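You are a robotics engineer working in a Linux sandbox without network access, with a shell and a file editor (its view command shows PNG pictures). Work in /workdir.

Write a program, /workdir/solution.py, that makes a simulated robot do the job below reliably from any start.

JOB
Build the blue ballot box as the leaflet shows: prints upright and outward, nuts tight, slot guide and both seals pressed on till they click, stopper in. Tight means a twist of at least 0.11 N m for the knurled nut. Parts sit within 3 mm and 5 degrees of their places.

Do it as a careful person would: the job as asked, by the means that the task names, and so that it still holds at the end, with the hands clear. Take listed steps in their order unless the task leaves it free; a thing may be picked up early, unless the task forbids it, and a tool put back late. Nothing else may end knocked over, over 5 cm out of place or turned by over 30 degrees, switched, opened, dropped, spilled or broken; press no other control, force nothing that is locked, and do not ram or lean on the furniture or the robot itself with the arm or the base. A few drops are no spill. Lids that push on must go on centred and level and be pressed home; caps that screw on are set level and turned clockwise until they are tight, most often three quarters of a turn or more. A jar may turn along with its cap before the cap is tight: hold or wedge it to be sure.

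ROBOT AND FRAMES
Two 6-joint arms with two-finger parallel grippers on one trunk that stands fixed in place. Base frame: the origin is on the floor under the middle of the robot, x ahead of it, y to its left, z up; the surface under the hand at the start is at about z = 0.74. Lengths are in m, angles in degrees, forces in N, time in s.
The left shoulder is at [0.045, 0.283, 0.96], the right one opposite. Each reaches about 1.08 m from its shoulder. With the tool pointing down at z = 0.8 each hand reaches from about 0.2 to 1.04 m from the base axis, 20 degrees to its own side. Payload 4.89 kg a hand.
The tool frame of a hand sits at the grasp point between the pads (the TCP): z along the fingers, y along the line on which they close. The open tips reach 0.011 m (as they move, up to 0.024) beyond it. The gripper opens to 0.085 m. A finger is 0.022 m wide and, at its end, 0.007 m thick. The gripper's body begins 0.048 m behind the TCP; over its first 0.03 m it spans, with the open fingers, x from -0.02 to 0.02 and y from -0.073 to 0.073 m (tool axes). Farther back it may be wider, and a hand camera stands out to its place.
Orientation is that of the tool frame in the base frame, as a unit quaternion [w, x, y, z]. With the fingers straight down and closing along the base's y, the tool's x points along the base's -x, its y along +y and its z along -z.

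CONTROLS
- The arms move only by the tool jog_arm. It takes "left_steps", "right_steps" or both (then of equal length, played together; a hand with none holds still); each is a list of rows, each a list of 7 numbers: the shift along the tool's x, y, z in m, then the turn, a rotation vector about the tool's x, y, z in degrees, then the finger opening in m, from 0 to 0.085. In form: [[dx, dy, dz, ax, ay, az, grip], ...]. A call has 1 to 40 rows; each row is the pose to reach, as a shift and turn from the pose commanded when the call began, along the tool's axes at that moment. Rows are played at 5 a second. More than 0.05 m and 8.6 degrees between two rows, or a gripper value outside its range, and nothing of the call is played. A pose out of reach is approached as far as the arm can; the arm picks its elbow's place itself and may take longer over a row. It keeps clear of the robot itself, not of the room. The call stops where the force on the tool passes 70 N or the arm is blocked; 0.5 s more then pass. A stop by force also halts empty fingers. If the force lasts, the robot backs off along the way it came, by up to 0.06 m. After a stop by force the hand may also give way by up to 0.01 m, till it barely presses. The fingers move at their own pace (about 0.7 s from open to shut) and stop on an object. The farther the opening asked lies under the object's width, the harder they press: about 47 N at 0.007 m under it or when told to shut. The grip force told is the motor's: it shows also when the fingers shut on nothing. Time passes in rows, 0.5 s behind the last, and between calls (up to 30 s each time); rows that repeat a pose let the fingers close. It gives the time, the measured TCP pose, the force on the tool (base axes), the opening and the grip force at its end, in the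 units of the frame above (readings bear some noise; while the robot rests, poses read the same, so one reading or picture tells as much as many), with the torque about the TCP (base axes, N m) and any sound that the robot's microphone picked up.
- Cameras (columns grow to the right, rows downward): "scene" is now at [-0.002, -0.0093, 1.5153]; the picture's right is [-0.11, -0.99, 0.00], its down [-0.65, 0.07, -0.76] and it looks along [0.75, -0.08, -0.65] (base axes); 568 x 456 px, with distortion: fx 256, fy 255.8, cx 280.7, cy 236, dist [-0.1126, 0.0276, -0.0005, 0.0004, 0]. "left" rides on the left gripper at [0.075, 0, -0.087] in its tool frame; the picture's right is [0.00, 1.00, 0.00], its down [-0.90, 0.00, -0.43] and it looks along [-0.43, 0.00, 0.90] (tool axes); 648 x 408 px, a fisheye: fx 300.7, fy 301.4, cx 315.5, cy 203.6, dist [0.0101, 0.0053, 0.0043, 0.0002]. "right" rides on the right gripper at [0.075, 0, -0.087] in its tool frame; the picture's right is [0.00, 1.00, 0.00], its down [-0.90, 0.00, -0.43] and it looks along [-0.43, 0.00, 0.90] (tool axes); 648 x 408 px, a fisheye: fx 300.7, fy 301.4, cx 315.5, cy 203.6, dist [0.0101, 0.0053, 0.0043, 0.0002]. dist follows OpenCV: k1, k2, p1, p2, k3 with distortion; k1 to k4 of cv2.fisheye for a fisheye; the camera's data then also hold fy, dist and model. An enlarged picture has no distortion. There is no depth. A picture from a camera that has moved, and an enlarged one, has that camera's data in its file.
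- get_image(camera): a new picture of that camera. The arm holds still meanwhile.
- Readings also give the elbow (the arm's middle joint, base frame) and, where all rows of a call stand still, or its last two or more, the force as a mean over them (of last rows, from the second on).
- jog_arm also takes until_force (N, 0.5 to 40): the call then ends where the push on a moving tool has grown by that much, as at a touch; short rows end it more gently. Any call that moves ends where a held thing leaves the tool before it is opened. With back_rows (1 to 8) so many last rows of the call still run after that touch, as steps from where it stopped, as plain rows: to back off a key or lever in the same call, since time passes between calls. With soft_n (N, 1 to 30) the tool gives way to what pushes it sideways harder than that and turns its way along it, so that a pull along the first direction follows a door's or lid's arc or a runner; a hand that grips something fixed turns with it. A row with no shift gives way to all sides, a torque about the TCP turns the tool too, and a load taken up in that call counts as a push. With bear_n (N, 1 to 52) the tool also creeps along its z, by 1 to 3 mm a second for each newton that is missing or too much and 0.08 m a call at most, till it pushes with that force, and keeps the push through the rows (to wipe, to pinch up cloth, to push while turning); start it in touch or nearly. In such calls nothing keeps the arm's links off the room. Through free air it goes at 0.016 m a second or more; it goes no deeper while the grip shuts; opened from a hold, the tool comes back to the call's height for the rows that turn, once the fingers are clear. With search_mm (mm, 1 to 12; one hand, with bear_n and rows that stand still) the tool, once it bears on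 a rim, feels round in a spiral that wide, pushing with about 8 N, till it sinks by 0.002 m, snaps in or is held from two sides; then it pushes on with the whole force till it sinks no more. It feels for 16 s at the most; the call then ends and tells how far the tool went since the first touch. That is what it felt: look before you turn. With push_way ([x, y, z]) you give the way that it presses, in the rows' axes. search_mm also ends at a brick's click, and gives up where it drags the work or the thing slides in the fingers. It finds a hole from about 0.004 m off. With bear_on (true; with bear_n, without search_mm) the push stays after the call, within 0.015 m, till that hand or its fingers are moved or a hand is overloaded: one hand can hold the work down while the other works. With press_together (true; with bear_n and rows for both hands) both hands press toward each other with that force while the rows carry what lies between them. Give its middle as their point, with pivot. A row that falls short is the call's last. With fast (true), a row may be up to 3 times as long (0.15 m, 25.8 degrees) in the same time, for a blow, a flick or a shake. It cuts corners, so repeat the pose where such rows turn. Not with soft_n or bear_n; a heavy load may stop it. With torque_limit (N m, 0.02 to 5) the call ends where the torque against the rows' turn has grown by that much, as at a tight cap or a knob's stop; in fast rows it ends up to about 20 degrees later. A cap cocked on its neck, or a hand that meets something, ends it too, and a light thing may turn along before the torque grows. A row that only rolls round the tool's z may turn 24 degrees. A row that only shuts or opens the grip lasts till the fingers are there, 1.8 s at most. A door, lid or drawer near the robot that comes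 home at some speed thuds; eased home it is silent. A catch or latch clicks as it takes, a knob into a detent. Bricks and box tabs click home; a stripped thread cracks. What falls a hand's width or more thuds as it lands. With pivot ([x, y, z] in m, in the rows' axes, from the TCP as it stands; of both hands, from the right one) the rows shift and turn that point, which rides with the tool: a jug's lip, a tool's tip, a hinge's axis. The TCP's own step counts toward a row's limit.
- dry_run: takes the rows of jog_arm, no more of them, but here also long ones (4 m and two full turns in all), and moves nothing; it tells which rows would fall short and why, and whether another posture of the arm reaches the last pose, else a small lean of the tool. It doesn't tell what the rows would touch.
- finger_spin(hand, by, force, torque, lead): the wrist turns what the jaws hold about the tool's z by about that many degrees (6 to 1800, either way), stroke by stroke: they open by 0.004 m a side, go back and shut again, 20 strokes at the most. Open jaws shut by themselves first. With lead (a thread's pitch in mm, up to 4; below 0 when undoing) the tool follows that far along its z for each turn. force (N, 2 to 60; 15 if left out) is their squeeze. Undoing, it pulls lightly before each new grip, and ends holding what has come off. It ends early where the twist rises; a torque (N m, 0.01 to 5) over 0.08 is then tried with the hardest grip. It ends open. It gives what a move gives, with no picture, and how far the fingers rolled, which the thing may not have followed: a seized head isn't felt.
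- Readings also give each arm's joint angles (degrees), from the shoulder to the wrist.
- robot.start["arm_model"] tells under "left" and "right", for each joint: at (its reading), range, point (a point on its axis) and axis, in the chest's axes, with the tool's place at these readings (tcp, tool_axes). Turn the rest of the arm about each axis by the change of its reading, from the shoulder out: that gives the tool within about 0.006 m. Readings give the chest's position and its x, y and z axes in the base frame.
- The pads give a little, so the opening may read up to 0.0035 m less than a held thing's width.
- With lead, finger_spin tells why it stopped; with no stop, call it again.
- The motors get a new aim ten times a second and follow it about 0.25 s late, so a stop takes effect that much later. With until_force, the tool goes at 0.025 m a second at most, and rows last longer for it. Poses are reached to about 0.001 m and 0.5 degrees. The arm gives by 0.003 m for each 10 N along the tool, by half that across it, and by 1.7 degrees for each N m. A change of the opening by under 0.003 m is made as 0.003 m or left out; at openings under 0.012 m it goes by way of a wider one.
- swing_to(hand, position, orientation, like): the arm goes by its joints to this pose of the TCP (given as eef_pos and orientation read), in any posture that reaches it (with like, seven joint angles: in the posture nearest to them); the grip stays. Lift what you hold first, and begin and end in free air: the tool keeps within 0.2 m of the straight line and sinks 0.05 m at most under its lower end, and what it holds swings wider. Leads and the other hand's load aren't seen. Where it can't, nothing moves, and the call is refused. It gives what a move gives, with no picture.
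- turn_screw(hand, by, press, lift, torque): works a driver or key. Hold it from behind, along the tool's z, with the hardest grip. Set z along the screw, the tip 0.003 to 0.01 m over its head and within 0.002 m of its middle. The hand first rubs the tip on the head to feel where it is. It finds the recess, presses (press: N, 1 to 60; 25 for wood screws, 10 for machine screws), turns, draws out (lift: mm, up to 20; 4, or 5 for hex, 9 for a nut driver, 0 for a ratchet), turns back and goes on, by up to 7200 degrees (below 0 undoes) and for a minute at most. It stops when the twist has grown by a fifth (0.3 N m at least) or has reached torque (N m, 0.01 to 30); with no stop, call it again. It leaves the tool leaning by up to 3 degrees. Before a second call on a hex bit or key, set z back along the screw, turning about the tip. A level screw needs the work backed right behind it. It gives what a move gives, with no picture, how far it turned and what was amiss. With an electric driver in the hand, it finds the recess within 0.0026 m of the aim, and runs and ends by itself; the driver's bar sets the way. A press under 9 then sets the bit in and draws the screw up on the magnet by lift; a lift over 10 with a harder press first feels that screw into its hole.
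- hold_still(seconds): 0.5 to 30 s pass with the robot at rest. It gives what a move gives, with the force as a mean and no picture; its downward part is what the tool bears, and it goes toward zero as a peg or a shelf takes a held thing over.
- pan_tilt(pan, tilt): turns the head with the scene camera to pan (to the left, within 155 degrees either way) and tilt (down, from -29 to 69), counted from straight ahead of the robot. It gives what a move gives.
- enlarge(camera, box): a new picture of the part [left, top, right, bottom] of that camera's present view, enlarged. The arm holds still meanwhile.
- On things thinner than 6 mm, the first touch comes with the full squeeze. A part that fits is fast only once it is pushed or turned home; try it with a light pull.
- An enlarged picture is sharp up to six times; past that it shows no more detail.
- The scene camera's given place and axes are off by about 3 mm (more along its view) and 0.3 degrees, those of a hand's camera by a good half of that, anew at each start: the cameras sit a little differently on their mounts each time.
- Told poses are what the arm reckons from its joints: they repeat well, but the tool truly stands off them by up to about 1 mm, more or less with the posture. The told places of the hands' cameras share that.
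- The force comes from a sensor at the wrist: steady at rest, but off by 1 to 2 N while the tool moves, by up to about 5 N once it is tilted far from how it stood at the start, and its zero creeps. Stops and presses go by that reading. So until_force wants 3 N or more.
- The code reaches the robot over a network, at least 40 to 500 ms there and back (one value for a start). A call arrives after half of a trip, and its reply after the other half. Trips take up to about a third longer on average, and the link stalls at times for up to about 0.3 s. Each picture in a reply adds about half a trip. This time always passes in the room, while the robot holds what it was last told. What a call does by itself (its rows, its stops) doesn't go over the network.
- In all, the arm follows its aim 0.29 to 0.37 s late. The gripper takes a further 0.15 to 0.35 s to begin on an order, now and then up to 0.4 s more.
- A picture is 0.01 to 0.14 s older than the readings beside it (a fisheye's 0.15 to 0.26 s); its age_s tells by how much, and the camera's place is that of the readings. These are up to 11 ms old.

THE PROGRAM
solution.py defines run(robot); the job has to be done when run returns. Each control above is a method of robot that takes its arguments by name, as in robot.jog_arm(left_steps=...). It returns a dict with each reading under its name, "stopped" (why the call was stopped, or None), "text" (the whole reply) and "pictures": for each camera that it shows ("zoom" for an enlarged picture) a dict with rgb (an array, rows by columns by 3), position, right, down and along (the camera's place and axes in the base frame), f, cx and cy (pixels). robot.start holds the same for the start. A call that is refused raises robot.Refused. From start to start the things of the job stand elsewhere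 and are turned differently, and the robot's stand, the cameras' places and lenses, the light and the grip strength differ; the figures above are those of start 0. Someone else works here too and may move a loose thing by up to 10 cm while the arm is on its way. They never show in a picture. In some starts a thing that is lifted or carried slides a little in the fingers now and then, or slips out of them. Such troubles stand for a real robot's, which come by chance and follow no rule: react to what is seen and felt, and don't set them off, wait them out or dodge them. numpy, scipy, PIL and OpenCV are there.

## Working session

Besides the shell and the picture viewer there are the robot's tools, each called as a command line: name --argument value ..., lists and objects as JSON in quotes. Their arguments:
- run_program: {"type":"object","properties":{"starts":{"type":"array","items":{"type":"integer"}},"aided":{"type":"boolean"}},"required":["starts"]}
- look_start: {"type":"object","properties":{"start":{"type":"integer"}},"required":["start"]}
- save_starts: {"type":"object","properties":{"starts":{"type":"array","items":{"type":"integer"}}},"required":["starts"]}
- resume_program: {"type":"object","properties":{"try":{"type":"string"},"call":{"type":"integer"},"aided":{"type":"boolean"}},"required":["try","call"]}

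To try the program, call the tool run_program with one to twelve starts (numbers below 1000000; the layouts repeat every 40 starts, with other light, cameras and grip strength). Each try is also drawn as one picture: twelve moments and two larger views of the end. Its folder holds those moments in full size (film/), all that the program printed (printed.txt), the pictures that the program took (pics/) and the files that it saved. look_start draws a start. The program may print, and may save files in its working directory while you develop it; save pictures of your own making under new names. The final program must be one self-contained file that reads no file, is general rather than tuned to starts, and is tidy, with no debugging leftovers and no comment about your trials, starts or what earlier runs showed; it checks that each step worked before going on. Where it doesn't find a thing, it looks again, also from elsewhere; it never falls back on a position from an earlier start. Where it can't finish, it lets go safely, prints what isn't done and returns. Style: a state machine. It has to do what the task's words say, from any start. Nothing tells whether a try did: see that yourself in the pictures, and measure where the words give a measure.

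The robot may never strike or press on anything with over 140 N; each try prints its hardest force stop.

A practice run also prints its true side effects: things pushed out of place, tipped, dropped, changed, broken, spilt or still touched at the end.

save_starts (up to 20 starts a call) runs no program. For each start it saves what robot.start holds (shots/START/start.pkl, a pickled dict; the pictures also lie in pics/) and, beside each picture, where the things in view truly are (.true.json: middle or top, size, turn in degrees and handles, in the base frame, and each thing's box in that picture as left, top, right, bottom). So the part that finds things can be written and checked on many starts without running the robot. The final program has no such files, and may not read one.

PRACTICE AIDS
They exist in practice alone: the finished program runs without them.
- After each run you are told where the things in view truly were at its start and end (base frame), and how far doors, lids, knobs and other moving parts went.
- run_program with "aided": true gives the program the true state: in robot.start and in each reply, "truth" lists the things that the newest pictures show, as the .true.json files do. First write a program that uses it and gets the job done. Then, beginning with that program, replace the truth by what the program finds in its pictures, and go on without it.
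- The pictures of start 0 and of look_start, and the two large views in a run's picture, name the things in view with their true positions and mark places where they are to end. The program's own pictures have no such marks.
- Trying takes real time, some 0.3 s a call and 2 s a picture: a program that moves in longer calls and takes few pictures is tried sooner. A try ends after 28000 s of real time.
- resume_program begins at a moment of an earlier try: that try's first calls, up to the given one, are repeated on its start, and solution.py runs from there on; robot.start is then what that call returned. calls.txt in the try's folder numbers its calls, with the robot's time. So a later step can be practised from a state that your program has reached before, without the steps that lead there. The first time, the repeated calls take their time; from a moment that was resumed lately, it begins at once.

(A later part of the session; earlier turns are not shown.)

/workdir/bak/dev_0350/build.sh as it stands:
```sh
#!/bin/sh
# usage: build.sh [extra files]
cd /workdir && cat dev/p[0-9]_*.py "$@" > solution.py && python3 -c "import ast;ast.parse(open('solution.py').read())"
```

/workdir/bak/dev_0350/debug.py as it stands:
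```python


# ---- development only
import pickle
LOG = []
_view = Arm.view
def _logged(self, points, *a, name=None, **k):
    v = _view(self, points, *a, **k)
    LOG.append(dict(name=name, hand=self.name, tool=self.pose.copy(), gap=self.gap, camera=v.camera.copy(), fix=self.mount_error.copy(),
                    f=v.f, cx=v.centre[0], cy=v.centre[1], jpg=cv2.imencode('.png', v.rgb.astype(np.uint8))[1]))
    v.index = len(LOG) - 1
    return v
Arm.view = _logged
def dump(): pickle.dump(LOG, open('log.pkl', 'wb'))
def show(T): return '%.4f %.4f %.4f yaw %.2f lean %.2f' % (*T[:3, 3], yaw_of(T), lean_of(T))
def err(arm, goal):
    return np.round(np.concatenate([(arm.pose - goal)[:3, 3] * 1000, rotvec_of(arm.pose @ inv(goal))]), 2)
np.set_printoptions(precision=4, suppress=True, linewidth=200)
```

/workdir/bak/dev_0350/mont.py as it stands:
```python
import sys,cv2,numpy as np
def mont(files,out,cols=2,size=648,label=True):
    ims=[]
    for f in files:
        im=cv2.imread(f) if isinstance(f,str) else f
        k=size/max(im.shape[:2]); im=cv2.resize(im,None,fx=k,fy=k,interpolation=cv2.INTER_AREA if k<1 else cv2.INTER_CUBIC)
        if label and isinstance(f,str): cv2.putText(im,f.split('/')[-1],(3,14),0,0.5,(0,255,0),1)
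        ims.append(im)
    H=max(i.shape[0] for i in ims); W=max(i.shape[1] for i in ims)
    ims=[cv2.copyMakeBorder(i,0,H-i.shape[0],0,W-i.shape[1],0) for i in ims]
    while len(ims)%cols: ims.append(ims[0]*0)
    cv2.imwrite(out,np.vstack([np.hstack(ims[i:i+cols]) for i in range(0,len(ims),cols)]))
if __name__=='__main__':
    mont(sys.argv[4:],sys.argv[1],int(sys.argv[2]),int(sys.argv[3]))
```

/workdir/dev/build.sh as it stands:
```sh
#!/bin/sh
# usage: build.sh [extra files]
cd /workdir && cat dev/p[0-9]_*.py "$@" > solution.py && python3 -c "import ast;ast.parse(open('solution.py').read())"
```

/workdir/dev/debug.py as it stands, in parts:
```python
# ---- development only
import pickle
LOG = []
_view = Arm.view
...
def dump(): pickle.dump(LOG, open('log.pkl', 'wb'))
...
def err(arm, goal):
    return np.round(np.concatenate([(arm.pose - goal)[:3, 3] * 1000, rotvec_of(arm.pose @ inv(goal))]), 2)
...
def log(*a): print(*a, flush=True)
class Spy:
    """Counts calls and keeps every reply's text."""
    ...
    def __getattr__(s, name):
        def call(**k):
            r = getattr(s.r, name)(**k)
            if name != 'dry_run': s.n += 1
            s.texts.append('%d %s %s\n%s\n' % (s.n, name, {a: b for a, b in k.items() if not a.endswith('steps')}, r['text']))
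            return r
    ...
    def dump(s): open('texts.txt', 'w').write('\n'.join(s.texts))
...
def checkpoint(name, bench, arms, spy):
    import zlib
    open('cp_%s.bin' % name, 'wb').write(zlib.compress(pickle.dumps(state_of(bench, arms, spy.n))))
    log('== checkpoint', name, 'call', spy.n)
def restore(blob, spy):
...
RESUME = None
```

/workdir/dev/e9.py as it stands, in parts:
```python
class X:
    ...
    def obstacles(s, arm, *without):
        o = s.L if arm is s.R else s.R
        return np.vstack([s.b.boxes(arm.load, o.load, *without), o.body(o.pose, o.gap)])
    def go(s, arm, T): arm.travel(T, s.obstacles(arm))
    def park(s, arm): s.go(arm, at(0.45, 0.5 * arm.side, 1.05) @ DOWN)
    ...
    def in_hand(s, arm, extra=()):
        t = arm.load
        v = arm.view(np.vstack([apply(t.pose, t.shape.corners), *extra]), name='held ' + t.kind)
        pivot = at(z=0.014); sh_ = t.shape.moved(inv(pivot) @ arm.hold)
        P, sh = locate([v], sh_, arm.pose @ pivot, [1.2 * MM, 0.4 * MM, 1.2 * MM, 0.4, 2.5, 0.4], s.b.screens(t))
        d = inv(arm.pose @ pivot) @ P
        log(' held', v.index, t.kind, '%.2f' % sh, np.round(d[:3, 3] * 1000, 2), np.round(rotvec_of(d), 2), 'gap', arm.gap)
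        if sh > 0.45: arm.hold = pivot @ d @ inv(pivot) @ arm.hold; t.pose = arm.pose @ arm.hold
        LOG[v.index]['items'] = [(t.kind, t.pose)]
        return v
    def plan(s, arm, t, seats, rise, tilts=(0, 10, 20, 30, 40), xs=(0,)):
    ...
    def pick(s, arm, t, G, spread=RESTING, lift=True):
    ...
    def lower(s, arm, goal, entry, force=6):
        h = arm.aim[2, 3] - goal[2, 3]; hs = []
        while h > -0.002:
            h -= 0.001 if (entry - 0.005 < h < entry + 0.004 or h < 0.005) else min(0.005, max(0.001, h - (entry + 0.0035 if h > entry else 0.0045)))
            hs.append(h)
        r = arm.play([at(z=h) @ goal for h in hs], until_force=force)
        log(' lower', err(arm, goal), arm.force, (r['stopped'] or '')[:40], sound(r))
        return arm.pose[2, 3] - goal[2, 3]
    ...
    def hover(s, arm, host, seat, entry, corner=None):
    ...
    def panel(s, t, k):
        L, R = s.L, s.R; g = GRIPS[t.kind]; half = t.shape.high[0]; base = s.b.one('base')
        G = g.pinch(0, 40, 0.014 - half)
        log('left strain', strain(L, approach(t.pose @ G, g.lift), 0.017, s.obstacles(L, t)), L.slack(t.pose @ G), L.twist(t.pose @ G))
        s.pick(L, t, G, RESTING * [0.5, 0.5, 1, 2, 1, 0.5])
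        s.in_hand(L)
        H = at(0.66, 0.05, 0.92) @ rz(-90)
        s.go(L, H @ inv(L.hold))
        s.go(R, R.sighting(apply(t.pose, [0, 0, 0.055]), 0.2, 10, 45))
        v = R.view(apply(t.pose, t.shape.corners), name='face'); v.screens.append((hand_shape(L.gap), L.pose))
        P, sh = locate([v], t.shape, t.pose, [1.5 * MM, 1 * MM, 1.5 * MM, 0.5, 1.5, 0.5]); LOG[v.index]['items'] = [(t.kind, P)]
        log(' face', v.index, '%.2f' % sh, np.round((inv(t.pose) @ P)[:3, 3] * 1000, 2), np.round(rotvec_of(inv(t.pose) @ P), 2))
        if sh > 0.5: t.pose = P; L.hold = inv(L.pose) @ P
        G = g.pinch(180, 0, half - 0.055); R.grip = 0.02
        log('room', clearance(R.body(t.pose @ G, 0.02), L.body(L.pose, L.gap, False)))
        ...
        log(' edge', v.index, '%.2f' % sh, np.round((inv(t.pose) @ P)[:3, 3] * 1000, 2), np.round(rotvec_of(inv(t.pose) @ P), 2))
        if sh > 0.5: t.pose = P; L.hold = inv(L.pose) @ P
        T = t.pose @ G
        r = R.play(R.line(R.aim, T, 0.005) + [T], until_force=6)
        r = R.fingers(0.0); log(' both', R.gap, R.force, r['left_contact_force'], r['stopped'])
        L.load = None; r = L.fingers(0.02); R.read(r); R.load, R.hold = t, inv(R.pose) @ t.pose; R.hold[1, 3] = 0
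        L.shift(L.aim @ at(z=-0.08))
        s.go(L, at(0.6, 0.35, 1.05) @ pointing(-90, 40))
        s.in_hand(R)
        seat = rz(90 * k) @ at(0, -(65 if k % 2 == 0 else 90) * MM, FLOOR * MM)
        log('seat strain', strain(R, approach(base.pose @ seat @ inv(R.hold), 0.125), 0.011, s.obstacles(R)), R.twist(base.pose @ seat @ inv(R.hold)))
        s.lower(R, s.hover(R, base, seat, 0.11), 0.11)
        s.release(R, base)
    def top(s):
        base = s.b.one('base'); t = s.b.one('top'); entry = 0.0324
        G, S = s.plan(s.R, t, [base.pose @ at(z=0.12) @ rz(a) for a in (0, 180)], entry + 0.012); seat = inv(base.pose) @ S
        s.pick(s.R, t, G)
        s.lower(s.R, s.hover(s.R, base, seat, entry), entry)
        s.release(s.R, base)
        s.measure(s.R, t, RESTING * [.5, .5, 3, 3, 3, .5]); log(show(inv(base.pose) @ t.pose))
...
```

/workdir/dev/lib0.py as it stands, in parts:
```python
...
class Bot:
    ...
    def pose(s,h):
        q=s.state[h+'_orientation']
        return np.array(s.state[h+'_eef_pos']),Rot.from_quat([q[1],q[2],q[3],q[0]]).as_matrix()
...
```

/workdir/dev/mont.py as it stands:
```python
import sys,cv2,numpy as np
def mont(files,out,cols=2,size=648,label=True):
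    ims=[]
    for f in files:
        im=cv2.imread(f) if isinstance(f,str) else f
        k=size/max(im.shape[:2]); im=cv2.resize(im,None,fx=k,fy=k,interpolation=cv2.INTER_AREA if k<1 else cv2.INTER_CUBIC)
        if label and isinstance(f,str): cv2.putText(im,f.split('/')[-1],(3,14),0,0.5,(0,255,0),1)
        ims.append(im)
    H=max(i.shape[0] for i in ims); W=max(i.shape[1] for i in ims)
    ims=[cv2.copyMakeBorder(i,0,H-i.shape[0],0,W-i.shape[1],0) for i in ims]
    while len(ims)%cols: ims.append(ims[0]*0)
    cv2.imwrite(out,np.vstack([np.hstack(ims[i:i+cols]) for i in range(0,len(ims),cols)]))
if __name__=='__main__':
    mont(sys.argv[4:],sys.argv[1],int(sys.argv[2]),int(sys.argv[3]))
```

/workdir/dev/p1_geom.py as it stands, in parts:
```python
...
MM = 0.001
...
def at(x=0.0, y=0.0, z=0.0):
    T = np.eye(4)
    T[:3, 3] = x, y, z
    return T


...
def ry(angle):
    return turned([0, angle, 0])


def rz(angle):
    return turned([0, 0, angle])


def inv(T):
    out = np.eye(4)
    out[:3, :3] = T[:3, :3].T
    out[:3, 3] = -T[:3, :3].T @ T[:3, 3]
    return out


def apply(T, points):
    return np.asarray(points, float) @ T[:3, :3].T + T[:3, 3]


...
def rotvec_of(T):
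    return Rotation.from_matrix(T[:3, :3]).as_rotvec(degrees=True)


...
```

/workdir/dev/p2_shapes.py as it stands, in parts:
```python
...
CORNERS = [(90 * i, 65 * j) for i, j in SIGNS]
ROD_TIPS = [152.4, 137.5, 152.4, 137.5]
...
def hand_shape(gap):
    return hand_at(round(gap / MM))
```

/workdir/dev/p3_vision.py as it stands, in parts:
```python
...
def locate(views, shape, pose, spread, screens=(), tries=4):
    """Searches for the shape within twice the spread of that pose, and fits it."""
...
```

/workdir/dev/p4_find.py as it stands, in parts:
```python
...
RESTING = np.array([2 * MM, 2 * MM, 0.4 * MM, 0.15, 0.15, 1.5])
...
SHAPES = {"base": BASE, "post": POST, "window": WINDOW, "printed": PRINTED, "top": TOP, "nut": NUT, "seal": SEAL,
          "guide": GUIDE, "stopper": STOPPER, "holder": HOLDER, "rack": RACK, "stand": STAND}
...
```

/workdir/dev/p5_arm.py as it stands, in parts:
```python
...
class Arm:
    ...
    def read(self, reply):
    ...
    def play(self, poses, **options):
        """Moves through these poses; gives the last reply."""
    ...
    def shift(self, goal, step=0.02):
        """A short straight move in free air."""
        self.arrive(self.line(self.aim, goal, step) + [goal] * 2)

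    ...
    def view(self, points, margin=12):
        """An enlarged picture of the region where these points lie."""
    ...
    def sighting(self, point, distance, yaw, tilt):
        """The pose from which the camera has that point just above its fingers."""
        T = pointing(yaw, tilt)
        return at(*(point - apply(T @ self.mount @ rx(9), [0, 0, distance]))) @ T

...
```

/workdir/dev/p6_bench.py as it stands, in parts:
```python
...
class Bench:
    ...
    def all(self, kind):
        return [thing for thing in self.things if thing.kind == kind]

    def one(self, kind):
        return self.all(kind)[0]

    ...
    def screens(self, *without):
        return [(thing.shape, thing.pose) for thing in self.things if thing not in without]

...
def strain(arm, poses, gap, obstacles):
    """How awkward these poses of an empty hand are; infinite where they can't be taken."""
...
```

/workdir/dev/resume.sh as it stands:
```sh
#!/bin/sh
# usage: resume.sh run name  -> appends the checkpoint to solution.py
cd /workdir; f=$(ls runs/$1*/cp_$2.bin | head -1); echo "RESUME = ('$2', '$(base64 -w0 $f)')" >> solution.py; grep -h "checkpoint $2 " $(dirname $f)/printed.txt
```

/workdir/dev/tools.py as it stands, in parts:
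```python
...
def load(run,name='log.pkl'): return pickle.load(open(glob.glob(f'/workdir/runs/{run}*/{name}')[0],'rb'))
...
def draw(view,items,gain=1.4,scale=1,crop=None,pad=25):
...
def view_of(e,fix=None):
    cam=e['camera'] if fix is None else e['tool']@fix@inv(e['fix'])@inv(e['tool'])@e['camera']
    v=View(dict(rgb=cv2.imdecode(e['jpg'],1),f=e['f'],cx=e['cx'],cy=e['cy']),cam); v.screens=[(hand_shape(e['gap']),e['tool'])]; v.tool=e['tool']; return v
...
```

run_program --starts '[36]'

```text
start 36: the program crashed; ended at 375 s after 161 calls; force stops 0; side effects: bu panel2 is still touched; picture: runs/012_start36/film.png
truly, at the start (base frame, m): ballot box base middle [0.781, -0.109, 0.816], turned -90.0 degrees; corner post middle [0.74, 0.27, 0.805], turned -85.0 degrees; corner post middle [0.744, 0.215, 0.805], turned -85.0 degrees; corner post middle [0.748, 0.159, 0.805], turned -85.0 degrees; corner post middle [0.753, 0.103, 0.805], turned -85.0 degrees; window panel middle [0.836, 0.137, 0.803], turned -87.0 degrees; window panel middle [0.872, 0.138, 0.803], turned -87.0 degrees; printed panel middle [0.908, 0.14, 0.803], turned -87.0 degrees; printed panel middle [0.944, 0.142, 0.803], turned -87.0 degrees; ballot box top plate middle [0.887, -0.356, 0.76], turned -87.0 degrees; slot stopper middle [0.702, -0.618, 0.749], turned 97.0 degrees; slot guide middle [0.731, -0.386, 0.749], turned -94.0 degrees; knurled nut middle [0.65, -0.573, 0.747], turned 95.0 degrees; red seal middle [0.852, -0.541, 0.748], turned -75.0 degrees; knurled nut middle [0.909, -0.174, 0.747], turned 165.0 degrees; red seal middle [0.664, -0.506, 0.748], turned -19.0 degrees
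truly, at the end (base frame, m): ballot box base middle [0.782, -0.109, 0.816], turned -87.0 degrees; corner post middle [0.842, -0.016, 0.805], turned 4.0 degrees; corner post middle [0.852, -0.195, 0.805], turned 3.0 degrees; corner post middle [0.722, -0.203, 0.805], turned -86.0 degrees; corner post middle [0.712, -0.023, 0.805], turned -87.0 degrees; window panel middle [0.781, -0.019, 0.903], turned -178.0 degrees; window panel middle [0.783, -0.196, 0.903], turned 2.0 degrees; printed panel middle [0.66, 0.049, 0.974], turned -90.0 degrees; printed panel middle [0.944, 0.142, 0.803], turned -87.0 degrees; ballot box top plate middle [0.887, -0.356, 0.76], turned -87.0 degrees; slot stopper middle [0.702, -0.618, 0.749], turned 97.0 degrees; slot guide middle [0.731, -0.386, 0.749], turned -94.0 degrees; knurled nut middle [0.65, -0.573, 0.747], turned 95.0 degrees; red seal middle [0.852, -0.541, 0.748], turned -75.0 degrees; knurled nut middle [0.909, -0.174, 0.747], turned 165.0 degrees; red seal middle [0.664, -0.506, 0.748], turned -19.0 degrees
ge 35 0.95 [-0.05 -0.78  0.07] [-0.51  0.11  0.04]
 both 0.0026 [-0.21 -0.08  0.79] [2.1, 0.5, 0.3] None
 held 36 window 0.66 [ 0.81  0.59 -0.06] [ 1.12 -0.65  0.02] gap 0.0026
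seat strain inf 172.80805373260523
 see 37 base 0.94 [-1.52  1.06  0.2 ] [-0.02 -0.    1.16]
 held 38 window 0.62 [-1.82  0.17 -0.37] [-0.11 -1.4   0.03] gap 0.0026
  hover [-0.6  -0.81 -0.01  0.09  0.36  0.36]
 held 39 window 0.61 [-3.68 -0.03 -0.84] [-0.08 -1.55 -0.  ] gap 0.0026
  hover [-0.76  0.56  0.11  0.11  0.52 -0.23]
 lower [ -0.36   0.46 108.61   0.11   0.18  -0.23] [-2.  -0.1  1.6] stopped in row 11 (right hand): the forc []
 release [-0.76  0.08  0.84] []
== checkpoint w2 call 142
left strain 0.24468485311584218 0.08309554002514752 -93.82859469554343
 see 40 printed 0.93 [-0.15 -0.01  0.08] [ 0.01  0.04 -0.07]
 grip [-0.8  -1.5  -0.41 -0.12  0.16 -0.01] 0.0026 [0.7  0.08 1.33] None
 held 41 printed 0.98 [0.   0.21 0.18] [ 0.02 -0.12 -0.08] gap 0.0026
 face 42 0.82 [-0.93  0.03  0.41] [ 0.13  0.15 -0.07]
room 0.05
 edge 43 0.80 [ 0.2   0.44 -0.14] [-0.    0.07 -0.06]
 both 0.0026 [-0.14 -0.41  0.44] [0.2, -0.2, 0.2] None
 held 44 printed 0.82 [-0.45  0.25  0.15] [ 0.14  0.28 -0.03] gap 0.0026
seat strain inf -103.06787997471254
Traceback (most recent call last):
  File "solution.py", line 1080, in run
    f(); checkpoint(name, s.b, [s.R, s.L], robot)
    ~^^
  File "solution.py", line 1076, in <lambda>
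    ('p1', lambda: s.panel(s.b.all('printed')[0], 0)), ('p2', lambda: s.panel(s.b.all('printed')[1], 2)), ('top', s.top)]
                   ~~~~~~~^^^^^^^^^^^^^^^^^^^^^^^^^^
  File "solution.py", line 1060, in panel
    s.lower(R, s.hover(R, base, seat, 0.11), 0.11)
               ~~~~~~~^^^^^^^^^^^^^^^^^^^^^
  File "solution.py", line 1010, in hover
    s.go(arm, at(z=entry + 0.012) @ goal())
    ~~~~^^^^^^^^^^^^^^^^^^^^^^^^^^^^^^^^^^^
  File "solution.py", line 943, in go
    def go(s, arm, T): arm.travel(T, s.obstacles(arm))
                       ~~~~~~~~~~^^^^^^^^^^^^^^^^^^^^^
  File "solution.py", line 728, in travel
    for stop in self.route(goal, obstacles):
                ~~~~~~~~~~^^^^^^^^^^^^^^^^^
  File "solution.py", line 724, in route
    raise Trouble(f"the {self.name} hand has no free way")
<run_path>.Trouble: the right hand has no free way
```

```bash
cd /workdir; sed -n '/checkpoint posts/,/checkpoint w2/p' runs/012_start36/printed.txt; cat > /tmp/a.py <<'E'
exec(open('/workdir/dev/tools.py').read())
L=load('012')
def pic(i,**k):
    e=L[i]; v=view_of(e); return draw(v,[(SHAPES[n],P) for n,P in e.get('items',[])],**k)
print([(i,e['name']) for i,e in enumerate(L) if i>23])
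mont([pic(i) for i in (25,26,27,28,30,31,42,44)],'/workdir/tmp/m.png',4,420)
E
python3 /tmp/a.py
```

```text
== checkpoint posts call 86
left strain 0.2404134308652212 0.15201576918152737 -91.72759344478365
 see 24 window 0.85 [-0.25  0.07 -0.02] [-0.   -0.02  0.01]
 grip [ 0.22 -0.26 -0.8   0.07  0.3   0.13] 0.0026 [ 0.61 -0.22  1.52] None
 held 25 window 0.95 [-0.37  0.34 -0.07] [ 0.35  0.22 -0.14] gap 0.0033
 face 26 0.93 [-0.39  0.72  0.6 ] [ 0.22 -0.19  0.5 ]
room 0.004559994059266374
 edge 27 0.97 [ 0.82  0.05 -0.01] [-0.16  0.37  0.01]
 both 0.0026 [ 0.97 -0.31  1.14] [-0.7, 0.5, 0.8] None
 held 28 window 0.96 [-1.15 -0.23 -0.27] [-0.03  1.5  -0.23] gap 0.0026
seat strain 0.0491556475701448 -19.614975224486866
 see 29 base 0.97 [-0.64  0.35  0.09] [0.05 0.01 0.05]
 held 30 window 0.84 [-0.31  0.15  0.09] [-0.04 -0.88  0.  ] gap 0.0026
  hover [ 0.4   0.24 -0.45  0.02  0.16  0.08]
 held 31 window 0.95 [-4.49 -0.09 -0.31] [-0.16 -3.61  0.09] gap 0.0026
  hover [ 1.13 -0.44  1.35  0.19 -0.93 -0.01]
 lower [  0.53  -0.04 108.65   0.2   -0.93   0.11] [ 1.6 -0.5  1.3] stopped in row 12 (right hand): the forc []
 release [1.05 0.37 0.29] []
== checkpoint w1 call 114
left strain 1.2743846020990612 0.11620334362600393 -91.6493975913285
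 see 32 window 0.85 [-0.03 -0.15 -0.04] [-0.02  0.03 -0.05]
 grip [ 0.1   0.18 -0.57 -0.16 -0.06  0.05] 0.0033 [0.14 0.2  1.21] None
 held 33 window 0.97 [-0.13 -0.34  0.21] [-0.09 -0.28 -0.03] gap 0.0033
 face 34 0.96 [-1.28  0.85  0.55] [0.27 0.32 0.19]
room 0.005467821483940746
 edge 35 0.95 [-0.05 -0.78  0.07] [-0.51  0.11  0.04]
 both 0.0026 [-0.21 -0.08  0.79] [2.1, 0.5, 0.3] None
 held 36 window 0.66 [ 0.81  0.59 -0.06] [ 1.12 -0.65  0.02] gap 0.0026
seat strain inf 172.80805373260523
 see 37 base 0.94 [-1.52  1.06  0.2 ] [-0.02 -0.    1.16]
 held 38 window 0.62 [-1.82  0.17 -0.37] [-0.11 -1.4   0.03] gap 0.0026
  hover [-0.6  -0.81 -0.01  0.09  0.36  0.36]
 held 39 window 0.61 [-3.68 -0.03 -0.84] [-0.08 -1.55 -0.  ] gap 0.0026
  hover [-0.76  0.56  0.11  0.11  0.52 -0.23]
 lower [ -0.36   0.46 108.61   0.11   0.18  -0.23] [-2.  -0.1  1.6] stopped in row 11 (right hand): the forc []
 release [-0.76  0.08  0.84] []
== checkpoint w2 call 142
[(24, 'window'), (25, 'held window'), (26, 'face'), (27, 'edge'), (28, 'held window'), (29, 'base'), (30, 'held window'), (31, 'held window'), (32, 'window'), (33, 'held window'), (34, 'face'), (35, 'edge'), (36, 'held window'), (37, 'base'), (38, 'held window'), (39, 'held window'), (40, 'printed'), (41, 'held printed'), (42, 'face'), (43, 'edge'), (44, 'held printed')]
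```

View /workdir/tmp/m.png

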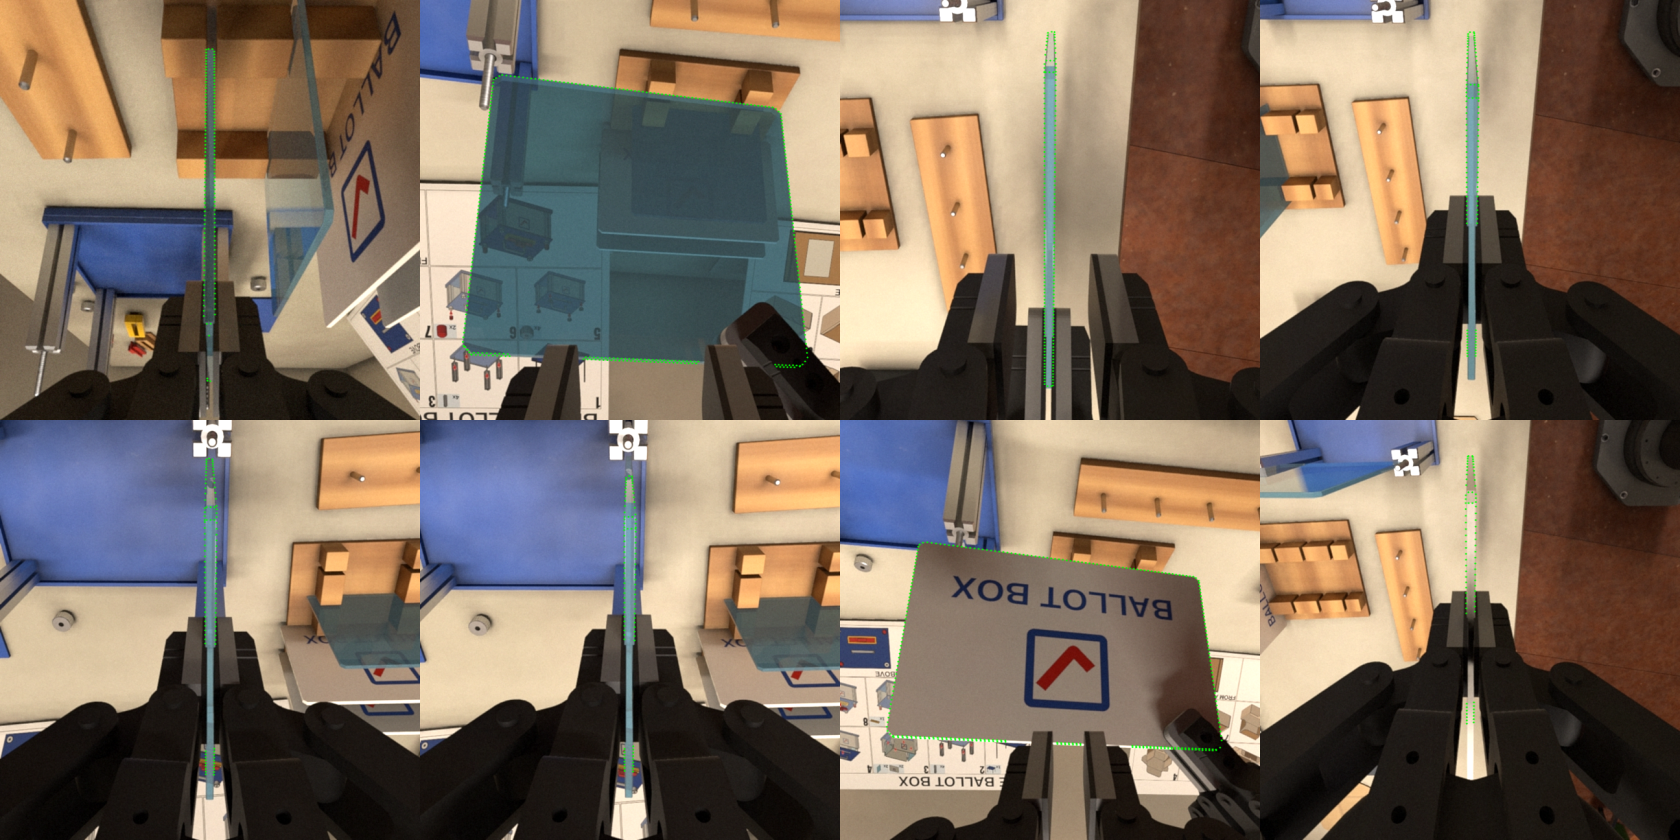

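```bash
cd /workdir; python3 - <<'E'
s=open('/workdir/dev/debug.py').read()
s=s.replace("""            r = getattr(s.r, name)(**k)
""","""            t = time.time(); r = getattr(s.r, name)(**k); WALL[name] = WALL.get(name, 0) + time.time() - t
""").replace("import pickle\n","import pickle, time\nWALL = {}; T0 = time.time()\n").replace("log('== checkpoint', name, 'call', spy.n)","log('== checkpoint', name, 'call', spy.n, 'wall %d cpu %d' % (time.time() - T0, time.process_time()), {k: int(v) for k, v in WALL.items()})")
open('/workdir/dev/debug.py','w').write(s)
s=open('/workdir/dev/e9.py').read()
s=s.replace("[1.2 * MM, 0.4 * MM, 1.2 * MM, 0.4, 2.5, 0.4], s.b.screens(t))","[0.02 * MM, 0.4 * MM, 0.02 * MM, 0.4, 0.02, 0.4] if t.kind in ('window', 'printed') else [1.2 * MM, 0.4 * MM, 1.2 * MM, 0.4, 2.5, 0.4], s.b.screens(t))")
s=s.replace("""        s.in_hand(L)
""","").replace("""        s.in_hand(R)
        seat""","""        seat""")
s=s.replace("""        s.lower(R, s.hover(R, base, seat, 0.11), 0.11)
""","""        s.hover(R, base, seat, 0.11)
        s.watch(t, base)
        goal = base.pose @ seat @ inv(R.hold); R.aim = R.pose; R.shift(at(z=0.12) @ goal)
        assert s.lower(R, goal, 0.11) < 0.003
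""")
s=s.replace("    def top(s):","""    def watch(s, t, base):
        L, R = s.L, s.R; ob = s.obstacles(L); best = (np.inf,)
        for yaw in range(-100, 31, 10):
            T = L.sighting(t.pose[:3, 3], 0.28, yaw, 40)
            c = strain(L, [T], L.gap, ob) + 2 * (1 - abs(rz(yaw)[:3, 0] @ t.pose[:3, 1]))
            if c < best[0]: best = (c, T, yaw)
        s.go(L, best[1])
        v = L.view(np.vstack([apply(x.pose, x.shape.corners) for x in (t, base)]), name='watch'); v.screens.append((hand_shape(R.gap), R.pose))
        B, sh = locate([v], base.shape, base.pose, [1 * MM, 1 * MM, 0.7 * MM, 0.1, 0.1, 0.2], s.b.screens(base))
        log(' watch', v.index, best[2], 'base %.2f' % sh, np.round((B - base.pose)[:3, 3] * 1000, 2), np.round(rotvec_of(B @ inv(base.pose)), 2))
        LOG[v.index]['items'] = [('base', B)]
        P0 = B @ inv(base.pose) @ t.pose
        P, sh = locate([v], t.shape, P0, [2 * MM, 0.3 * MM, 2 * MM, 0.2, 2, 0.2], s.b.screens(t)); LOG[v.index]['items'].append((t.kind, P))
        d = inv(P0) @ P; log('   panel %.2f' % sh, np.round(d[:3, 3] * 1000, 2), np.round(rotvec_of(d), 2))
        if sh > 0.5: R.hold = R.hold @ at(d[0, 3], 0, d[2, 3]) @ ry(rotvec_of(d)[1]); t.pose = R.pose @ R.hold
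    def nut(s, t, k):
        R = s.R; base = s.b.one('base'); seat = at(CORNERS[k][0] * MM, CORNERS[k][1] * MM, 0.124); entry = (ROD_TIPS[k] - 124) * MM
        G, S = s.plan(R, t, [base.pose @ seat @ rz(a) for a in range(0, 360, 30)], entry + 0.012, tilts=(0,)); seat = inv(base.pose) @ S
        s.pick(R, t, G, RESTING * [1, 1, 1, 1, 1, 0.01])
        s.lower(R, s.hover(R, base, seat, entry), entry, 4)
    def top(s):""")
s=s.replace("('top', s.top)]","('top', s.top), ('park', lambda: s.park(s.L)), ('nut', lambda: s.nut(min(s.b.all('nut'), key=lambda t: abs(t.pose[1, 3] + 0.28)), 0))]")
open('/workdir/dev/e9.py','w').write(s)
E
dev/build.sh dev/debug.py dev/e9.py; dev/resume.sh 012 posts
```

```text
== checkpoint posts call 86
```

resume_program --try "012_start36" --call 86

```text
start 36: the program crashed; ended at 295 s after 34 calls; force stops 0; side effects: bu panel1 is still touched; picture: runs/013_start36/film.png
truly, at the start (base frame, m): ballot box base middle [0.781, -0.109, 0.816], turned -90.0 degrees; corner post middle [0.74, 0.27, 0.805], turned -85.0 degrees; corner post middle [0.744, 0.215, 0.805], turned -85.0 degrees; corner post middle [0.748, 0.159, 0.805], turned -85.0 degrees; corner post middle [0.753, 0.103, 0.805], turned -85.0 degrees; window panel middle [0.836, 0.137, 0.803], turned -87.0 degrees; window panel middle [0.872, 0.138, 0.803], turned -87.0 degrees; printed panel middle [0.908, 0.14, 0.803], turned -87.0 degrees; printed panel middle [0.944, 0.142, 0.803], turned -87.0 degrees; ballot box top plate middle [0.887, -0.356, 0.76], turned -87.0 degrees; slot stopper middle [0.702, -0.618, 0.749], turned 97.0 degrees; slot guide middle [0.731, -0.386, 0.749], turned -94.0 degrees; knurled nut middle [0.65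, -0.573, 0.747], turned 95.0 degrees; red seal middle [0.852, -0.541, 0.748], turned -75.0 degrees; knurled nut middle [0.909, -0.174, 0.747], turned 165.0 degrees; red seal middle [0.664, -0.506, 0.748], turned -19.0 degrees
truly, at the end (base frame, m): ballot box base middle [0.781, -0.109, 0.816], turned -89.0 degrees; corner post middle [0.846, -0.018, 0.805], turned 0.0 degrees; corner post middle [0.847, -0.198, 0.805], turned 1.0 degrees; corner post middle [0.717, -0.2, 0.805], turned -89.0 degrees; corner post middle [0.716, -0.019, 0.805], turned -90.0 degrees; window panel middle [0.78, -0.018, 0.805], turned -180.0 degrees; window panel middle [0.872, 0.139, 0.838], turned -87.0 degrees; printed panel middle [0.908, 0.14, 0.803], turned -87.0 degrees; printed panel middle [0.944, 0.142, 0.803], turned -87.0 degrees; ballot box top plate middle [0.887, -0.356, 0.76], turned -87.0 degrees; slot stopper middle [0.702, -0.618, 0.749], turned 97.0 degrees; slot guide middle [0.731, -0.386, 0.749], turned -94.0 degrees; knurled nut middle [0.65, -0.573, 0.747], turned 95.0 degrees; red seal middle [0.852, -0.541, 0.748], turned -75.0 degrees; knurled nut middle [0.909, -0.174, 0.747], turned 165.0 degrees; red seal middle [0.664, -0.506, 0.748], turned -19.0 degrees
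left strain 0.2404134308652212 0.15201576918152737 -91.72759344478365
 see 0 window 0.82 [-0.09 -0.19  0.01] [-0.02 -0.01  0.02]
 grip [-0.15 -0.62 -0.72  0.16  0.17 -0.  ] 0.0026 [ 0.34 -0.04  1.41] None
 face 1 0.93 [-0.53  0.62  0.74] [0.14 0.14 0.3 ]
room 0.004454477893174713
 edge 2 0.97 [0.18 0.2  0.12] [-0.13 -0.01 -0.03]
 both 0.0026 [0.09 0.23 0.46] [0.6, 0.2, 0.5] None
seat strain 0.04825352598921678 -19.276388132250155
 see 3 base 0.98 [-0.76  0.37  0.08] [0.06 0.02 0.04]
 held 4 window 0.89 [0.   0.52 0.  ] [ 0.34  0.   -0.21] gap 0.0026
  hover [ 0.61  0.27  0.18 -0.29  0.21 -0.07]
 watch 5 -80 base 0.73 [ 0.32 -1.11 -0.18] [-0.01  0.04  0.  ]
   panel 0.93 [ 0.06 -0.4  -0.56] [ 0.15 -0.02  0.06]
 lower [-0.21  0.47  0.42  0.06 -0.   -0.07] [0.6 0.2 1.5] stopped in row 18 (right hand): the forc []
 release [0.36 0.07 0.97] []
== checkpoint w1 call 114 wall 288 cpu 3 {'jog_arm': 76, 'enlarge': 6}
left strain 1.2743846020990612 0.11620334362600393 -91.6493975913285
 see 6 window 0.90 [-0.28 -0.15  0.05] [ 0.01  0.   -0.04]
 grip [ 0.   -1.05 -1.49 -0.04  0.01 -0.31] 0.0033 [0.05 0.23 1.13] None
Traceback (most recent call last):
  File "solution.py", line 1102, in run
    f(); checkpoint(name, s.b, [s.R, s.L], robot)
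    ~^^
  File "solution.py", line 1097, in <lambda>
    steps = [('survey', s.survey), ('posts', posts), ('w1', lambda: s.panel(s.b.all('window')[0], 1)), ('w2', lambda: s.panel(s.b.all('window')[1], 3)),
                                                                                                                      ~~~~~~~^^^^^^^^^^^^^^^^^^^^^^^^^
  File "solution.py", line 1038, in panel
    s.go(L, H @ inv(L.hold))
    ~~~~^^^^^^^^^^^^^^^^^^^^
  File "solution.py", line 944, in go
    def go(s, arm, T): arm.travel(T, s.obstacles(arm))
                       ~~~~~~~~~~^^^^^^^^^^^^^^^^^^^^^
  File "solution.py", line 728, in travel
    for stop in self.route(goal, obstacles):
                ~~~~~~~~~~^^^^^^^^^^^^^^^^^
  File "solution.py", line 724, in route
    raise Trouble(f"the {self.name} hand has no free way")
<run_path>.Trouble: the left hand has no free way
```

```bash
cd /workdir; python3 - <<'E'
s=open('/workdir/dev/e9.py').read()
s=s.replace("""        s.go(L, H @ inv(L.hold))
        s.go(R, R.sighting(apply(t.pose, [0, 0, 0.055]), 0.2, 10, 45))
""","""        s.go(R, R.sighting(apply(H, [0, 0, 0.055]), 0.22, 15, 45))
        s.go(L, H @ inv(L.hold))
""")
open('/workdir/dev/e9.py','w').write(s)
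E
dev/build.sh dev/debug.py dev/e9.py; dev/resume.sh 013 w1; tail -3 runs/013_start36/calls.txt
```

```text
== checkpoint w1 call 114 wall 288 cpu 3 {'jog_arm': 76, 'enlarge': 6}
118 290.5 s jog_arm
119 292.4 s jog_arm
120 294.5 s jog_arm
```

resume_program --try "013_start36" --call 114

```text
start 36: the program crashed; ended at 412 s after 55 calls; force stops 0; side effects: bu panel2 is still touched; picture: runs/014_start36/film.png
truly, at the start (base frame, m): ballot box base middle [0.781, -0.109, 0.816], turned -90.0 degrees; corner post middle [0.74, 0.27, 0.805], turned -85.0 degrees; corner post middle [0.744, 0.215, 0.805], turned -85.0 degrees; corner post middle [0.748, 0.159, 0.805], turned -85.0 degrees; corner post middle [0.753, 0.103, 0.805], turned -85.0 degrees; window panel middle [0.836, 0.137, 0.803], turned -87.0 degrees; window panel middle [0.872, 0.138, 0.803], turned -87.0 degrees; printed panel middle [0.908, 0.14, 0.803], turned -87.0 degrees; printed panel middle [0.944, 0.142, 0.803], turned -87.0 degrees; ballot box top plate middle [0.887, -0.356, 0.76], turned -87.0 degrees; slot stopper middle [0.702, -0.618, 0.749], turned 97.0 degrees; slot guide middle [0.731, -0.386, 0.749], turned -94.0 degrees; knurled nut middle [0.65, -0.573, 0.747], turned 95.0 degrees; red seal middle [0.852, -0.541, 0.748], turned -75.0 degrees; knurled nut middle [0.909, -0.174, 0.747], turned 165.0 degrees; red seal middle [0.664, -0.506, 0.748], turned -19.0 degrees
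truly, at the end (base frame, m): ballot box base middle [0.781, -0.109, 0.816], turned -89.0 degrees; corner post middle [0.846, -0.018, 0.805], turned 0.0 degrees; corner post middle [0.847, -0.199, 0.805], turned 2.0 degrees; corner post middle [0.717, -0.2, 0.805], turned -90.0 degrees; corner post middle [0.716, -0.019, 0.805], turned -90.0 degrees; window panel middle [0.78, -0.018, 0.805], turned -180.0 degrees; window panel middle [0.783, -0.2, 0.805], turned 1.0 degrees; printed panel middle [0.847, -0.107, 0.914], turned 91.0 degrees; printed panel middle [0.944, 0.142, 0.803], turned -87.0 degrees; ballot box top plate middle [0.887, -0.356, 0.76], turned -87.0 degrees; slot stopper middle [0.702, -0.618, 0.749], turned 97.0 degrees; slot guide middle [0.731, -0.386, 0.749], turned -94.0 degrees; knurled nut middle [0.65, -0.573, 0.747], turned 95.0 degrees; red seal middle [0.852, -0.541, 0.748], turned -75.0 degrees; knurled nut middle [0.909, -0.174, 0.747], turned 165.0 degrees; red seal middle [0.664, -0.506, 0.748], turned -19.0 degrees
020990612 0.11620334362600393 -91.6493975913285
 see 0 window 0.83 [-0.11 -0.37  0.  ] [-0.01  0.01 -0.06]
 grip [-0.39 -0.08 -1.62 -0.09  0.04  0.03] 0.0033 [0.47 0.42 1.31] None
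 face 1 0.96 [-0.69  0.41  0.51] [0.09 0.09 0.3 ]
room 0.005130475234239876
 edge 2 0.98 [-0.24 -0.63  0.  ] [-0.01  0.02 -0.06]
 both 0.0026 [ 0.07 -0.2   0.53] [0.9, 0.5, 0.2] None
seat strain inf 173.98384290062546
 see 3 base 0.97 [ 0.58 -0.21  0.16] [-0.02  0.01 -0.02]
 held 4 window 0.90 [0.   0.07 0.  ] [ 0.12 -0.   -0.11] gap 0.0026
  hover [-0.48 -0.43 -0.4   0.24  0.06  0.13]
 watch 5 -80 base 0.94 [-0.89 -0.65 -0.44] [0.03 0.03 0.06]
   panel 0.88 [ 0.92 -0.    0.02] [-0.05  0.05  0.03]
 lower [ 1.43 -0.12  1.12 -0.44 -0.01  0.13] [0.8 0.  5.9]  []
 release [ 0.06 -0.1   0.43] []
== checkpoint w2 call 142 wall 171 cpu 3 {'jog_arm': 82, 'enlarge': 6}
left strain 0.24468485311584218 0.08309554002514752 -93.82859469554343
 see 6 printed 0.92 [-0.24  0.03  0.11] [ 0.01  0.02 -0.07]
 grip [ 0.42 -0.55 -1.24 -0.04  0.04 -0.14] 0.0026 [0.63 0.28 0.78] None
 face 7 0.93 [-0.43  0.14  0.58] [ 0.11  0.04 -0.12]
room 0.05
 edge 8 0.89 [-0.01  0.48 -0.14] [-0.1  0.1 -0. ]
 both 0.0033 [-0.97 -0.01  0.47] [2.9, 0.4, 0.1] None
seat strain 0.29507795187938973 -103.84331824271634
 see 9 base 0.98 [-0.37  0.23  0.07] [ 0.12 -0.01  0.03]
 held 10 printed 0.95 [ 0.   -0.16 -0.  ] [0.16 0.   0.27] gap 0.0026
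  hover [-0.55  0.6   0.3  -0.27  0.31 -0.31]
 watch 11 0 base 0.87 [-0.23 -0.69 -0.96] [-0.01  0.06  0.04]
   panel 0.89 [ 0.51 -0.31 -0.07] [ 0.09 -0.35  0.01]
 lower [ -0.15   0.73 109.3   -0.16  -0.25   0.26] [0.1 1.1 0.7] stopped in row 10 (right hand): the forc []
Traceback (most recent call last):
  File "solution.py", line 1102, in run
    f(); checkpoint(name, s.b, [s.R, s.L], robot)
    ~^^
  File "solution.py", line 1098, in <lambda>
    ('p1', lambda: s.panel(s.b.all('printed')[0], 0)), ('p2', lambda: s.panel(s.b.all('printed')[1], 2)), ('top', s.top), ('park', lambda: s.park(s.L)), ('nut', lambda: s.nut(min(s.b.all('nut'), key=lambda t: abs(t.pose[1, 3] + 0.28)), 0))]
                   ~~~~~~~^^^^^^^^^^^^^^^^^^^^^^^^^^
  File "solution.py", line 1062, in panel
    assert s.lower(R, goal, 0.11) < 0.003
           ^^^^^^^^^^^^^^^^^^^^^^^^^^^^^^
AssertionError
```

```bash
cd /workdir; cat > /tmp/h.py <<'E'
exec(open('/workdir/dev/tools.py').read())
def pic(i,**k):
    e=L[i]; v=view_of(e); return draw(v,[(SHAPES[n],P) for n,P in e.get('items',[])],**k)
def raw(i,g=1.3): return np.clip(view_of(L[i]).rgb[...,::-1]*g,0,255).astype(np.uint8)
E
cat > /tmp/a.py <<'E'
exec(open('/tmp/h.py').read())
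L=load('014')
print(raw(9).shape)
mont([raw(9),raw(11)],'/workdir/tmp/m.png',2,800)
E
python3 /tmp/a.py; tail -12 runs/014_start36/texts.txt | cut -c1-600
```

```text
(648, 648, 3)
right_orientation: [0.001, 0.702, 0.713, 0.003]
right_contact_force: [0.1, 1.1, 0.7]
right_wrist_torque: [-0.1, -0.03, 0.02]
right_finger_gap: 0.0026
right_grasp_force: 37.4
right_joint angles: [14.3, 56.2, 0.0, 31.5, 88.0, 89.8, 103.4]
right_elbow: [0.4001, -0.3259, 1.197]
right joints allow a turn about the tool's z of: [70.0, -270.0]
chest position: [-0.0, -0.0001, 0.96]
chest axes: [[1.0, 0.0, 0.0], [0.0, 1.0, 0.0], [0.0, 0.0, 1.0]]
head pan, tilt: [-9.9, 41.8]
stopped in row 10 (right hand): the force on the tool changed by as much as was asked; the commanded pose now lies on the row's line, as far along as the tool got
```

View /workdir/tmp/m.png

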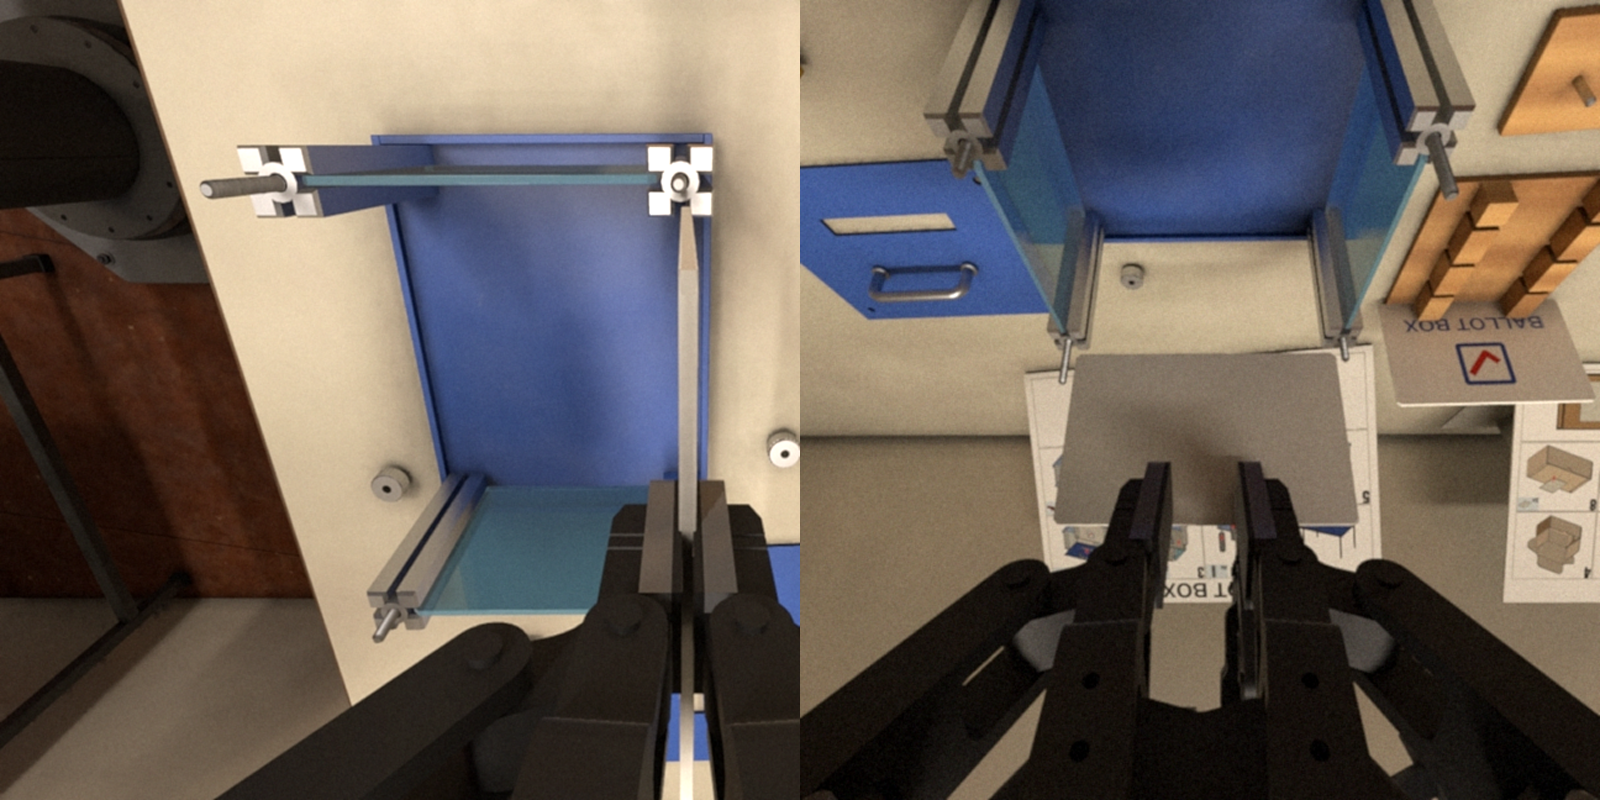

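```bash
cd /workdir; grep -E "^[0-9]+ (jog|enl)|right_(eef|ori|contact|wrist|mean)" runs/014_start36/texts.txt | tail -34 | cut -c1-200; tail -32 runs/014_start36/texts.txt | head -18| cut -c1-300
```

```text
right_contact_force: [0.4, -0.3, -0.1]
right_mean force: [0.9, -0.05, -0.74]
right_wrist_torque: [0.06, 0.03, 0.01]
162 enlarge {'camera': 'right', 'box': [76, 52, 365, 340]}
163 enlarge {'camera': 'right', 'box': [155, 87, 476, 408]}
164 jog_arm {}
right_eef_pos: [0.846, -0.0801, 0.9845]
right_orientation: [-0.004, 0.705, 0.709, 0.001]
right_contact_force: [-0.2, -0.4, -1.0]
right_mean force: [0.09, -0.54, -0.72]
right_wrist_torque: [0.09, -0.03, 0.01]
165 jog_arm {}
right_eef_pos: [0.846, -0.0804, 0.9843]
right_orientation: [-0.004, 0.705, 0.709, 0.001]
right_contact_force: [-0.2, 0.2, -0.8]
right_wrist_torque: [-0.03, -0.02, 0.02]
166 jog_arm {}
right_eef_pos: [0.8461, -0.0805, 0.9843]
right_orientation: [-0.004, 0.705, 0.709, 0.001]
right_contact_force: [-0.1, 0.7, -0.5]
right_mean force: [0.26, 0.39, -0.58]
right_wrist_torque: [-0.08, -0.01, 0.0]
167 enlarge {'camera': 'left', 'box': [118, 0, 508, 390]}
168 jog_arm {}
right_eef_pos: [0.8469, -0.0806, 0.9819]
right_orientation: [-0.001, 0.702, 0.713, 0.004]
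right_contact_force: [0.6, -0.7, -0.4]
right_mean force: [0.17, -0.43, -0.59]
right_wrist_torque: [0.1, 0.07, 0.01]
169 jog_arm {'until_force': 6}
right_eef_pos: [0.8464, -0.0798, 0.9714]
right_orientation: [0.001, 0.702, 0.713, 0.003]
right_contact_force: [0.1, 1.1, 0.7]
right_wrist_torque: [-0.1, -0.03, 0.02]
right_finger_gap: 0.0026
right_grasp_force: 37.1
right_joint angles: [14.3, 56.3, 0.0, 29.6, 86.3, 89.7, 103.4]
right_elbow: [0.401, -0.3262, 1.196]
right joints allow a turn about the tool's z of: [70.0, -270.0]
chest position: [-0.0, -0.0001, 0.96]
chest axes: [[1.0, 0.0, 0.0], [0.0, 1.0, 0.0], [0.0, 0.0, 1.0]]
head pan, tilt: [-9.9, 41.8]

169 jog_arm {'until_force': 6}
clock: 411.6
left_eef_pos: [0.7237, -0.1071, 1.0089]
left_orientation: [0.343, 0.001, 0.939, -0.001]
left_contact_force: [-1.1, -1.5, -0.1]
left_wrist_torque: [0.09, -0.14, 0.1]
left_finger_gap: 0.0201
left_grasp_force: 0.1
left_joint angles: [35.5, 40.1, 0.0, 72.1, 146.6, 111.8, 28.5]
```

```bash
cd /workdir; cat > dev/e10.py <<'E'
def run(robot):
    robot = Spy(robot); b, (R, L) = restore(RESUME[1], robot); R.read(robot.start); L.read(robot.start); R.aim = R.pose; L.aim = L.pose; R.grip = 0.0
    try:
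        base = b.one('base'); T0 = R.pose.copy()
        c = apply(base.pose, [[0.09, -0.065, 0.12], [-0.09, -0.065, 0.12]])
        for p in c:
            L.view(p + 0.012 * np.array([[1, 1, 1], [-1, -1, -1]]), name='l'); R.view(p + 0.012 * np.array([[1, 1, 1], [-1, -1, -1]]), name='r')
        for dx, dy in [(0, -1), (0, -2), (0, -3), (0, -4), (0, -5), (0, 0), (1, -1.5), (2, -1.5), (-1, -1.5), (-2, -1.5), (-3, -1.5)]:
            T = at(dx * MM, dy * MM, 0) @ T0
            R.play([at(z=0.003) @ R.pose, at(z=0.003) @ R.pose, at(z=0.003) @ T, at(z=0.003) @ T])
            e0 = err(R, T)
            r = R.play([at(z=-h * MM) @ T for h in np.arange(-2, 6.1, 0.5)], until_force=4)
            log(dx, dy, e0, err(R, T), R.force, bool(r['stopped']))
            R.play([at(z=0.003) @ T] * 3)
    finally: dump(); robot.dump()
E
dev/build.sh dev/debug.py dev/e10.py; dev/resume.sh 014 w2
```

```text
== checkpoint w2 call 142 wall 171 cpu 3 {'jog_arm': 82, 'enlarge': 6}
```

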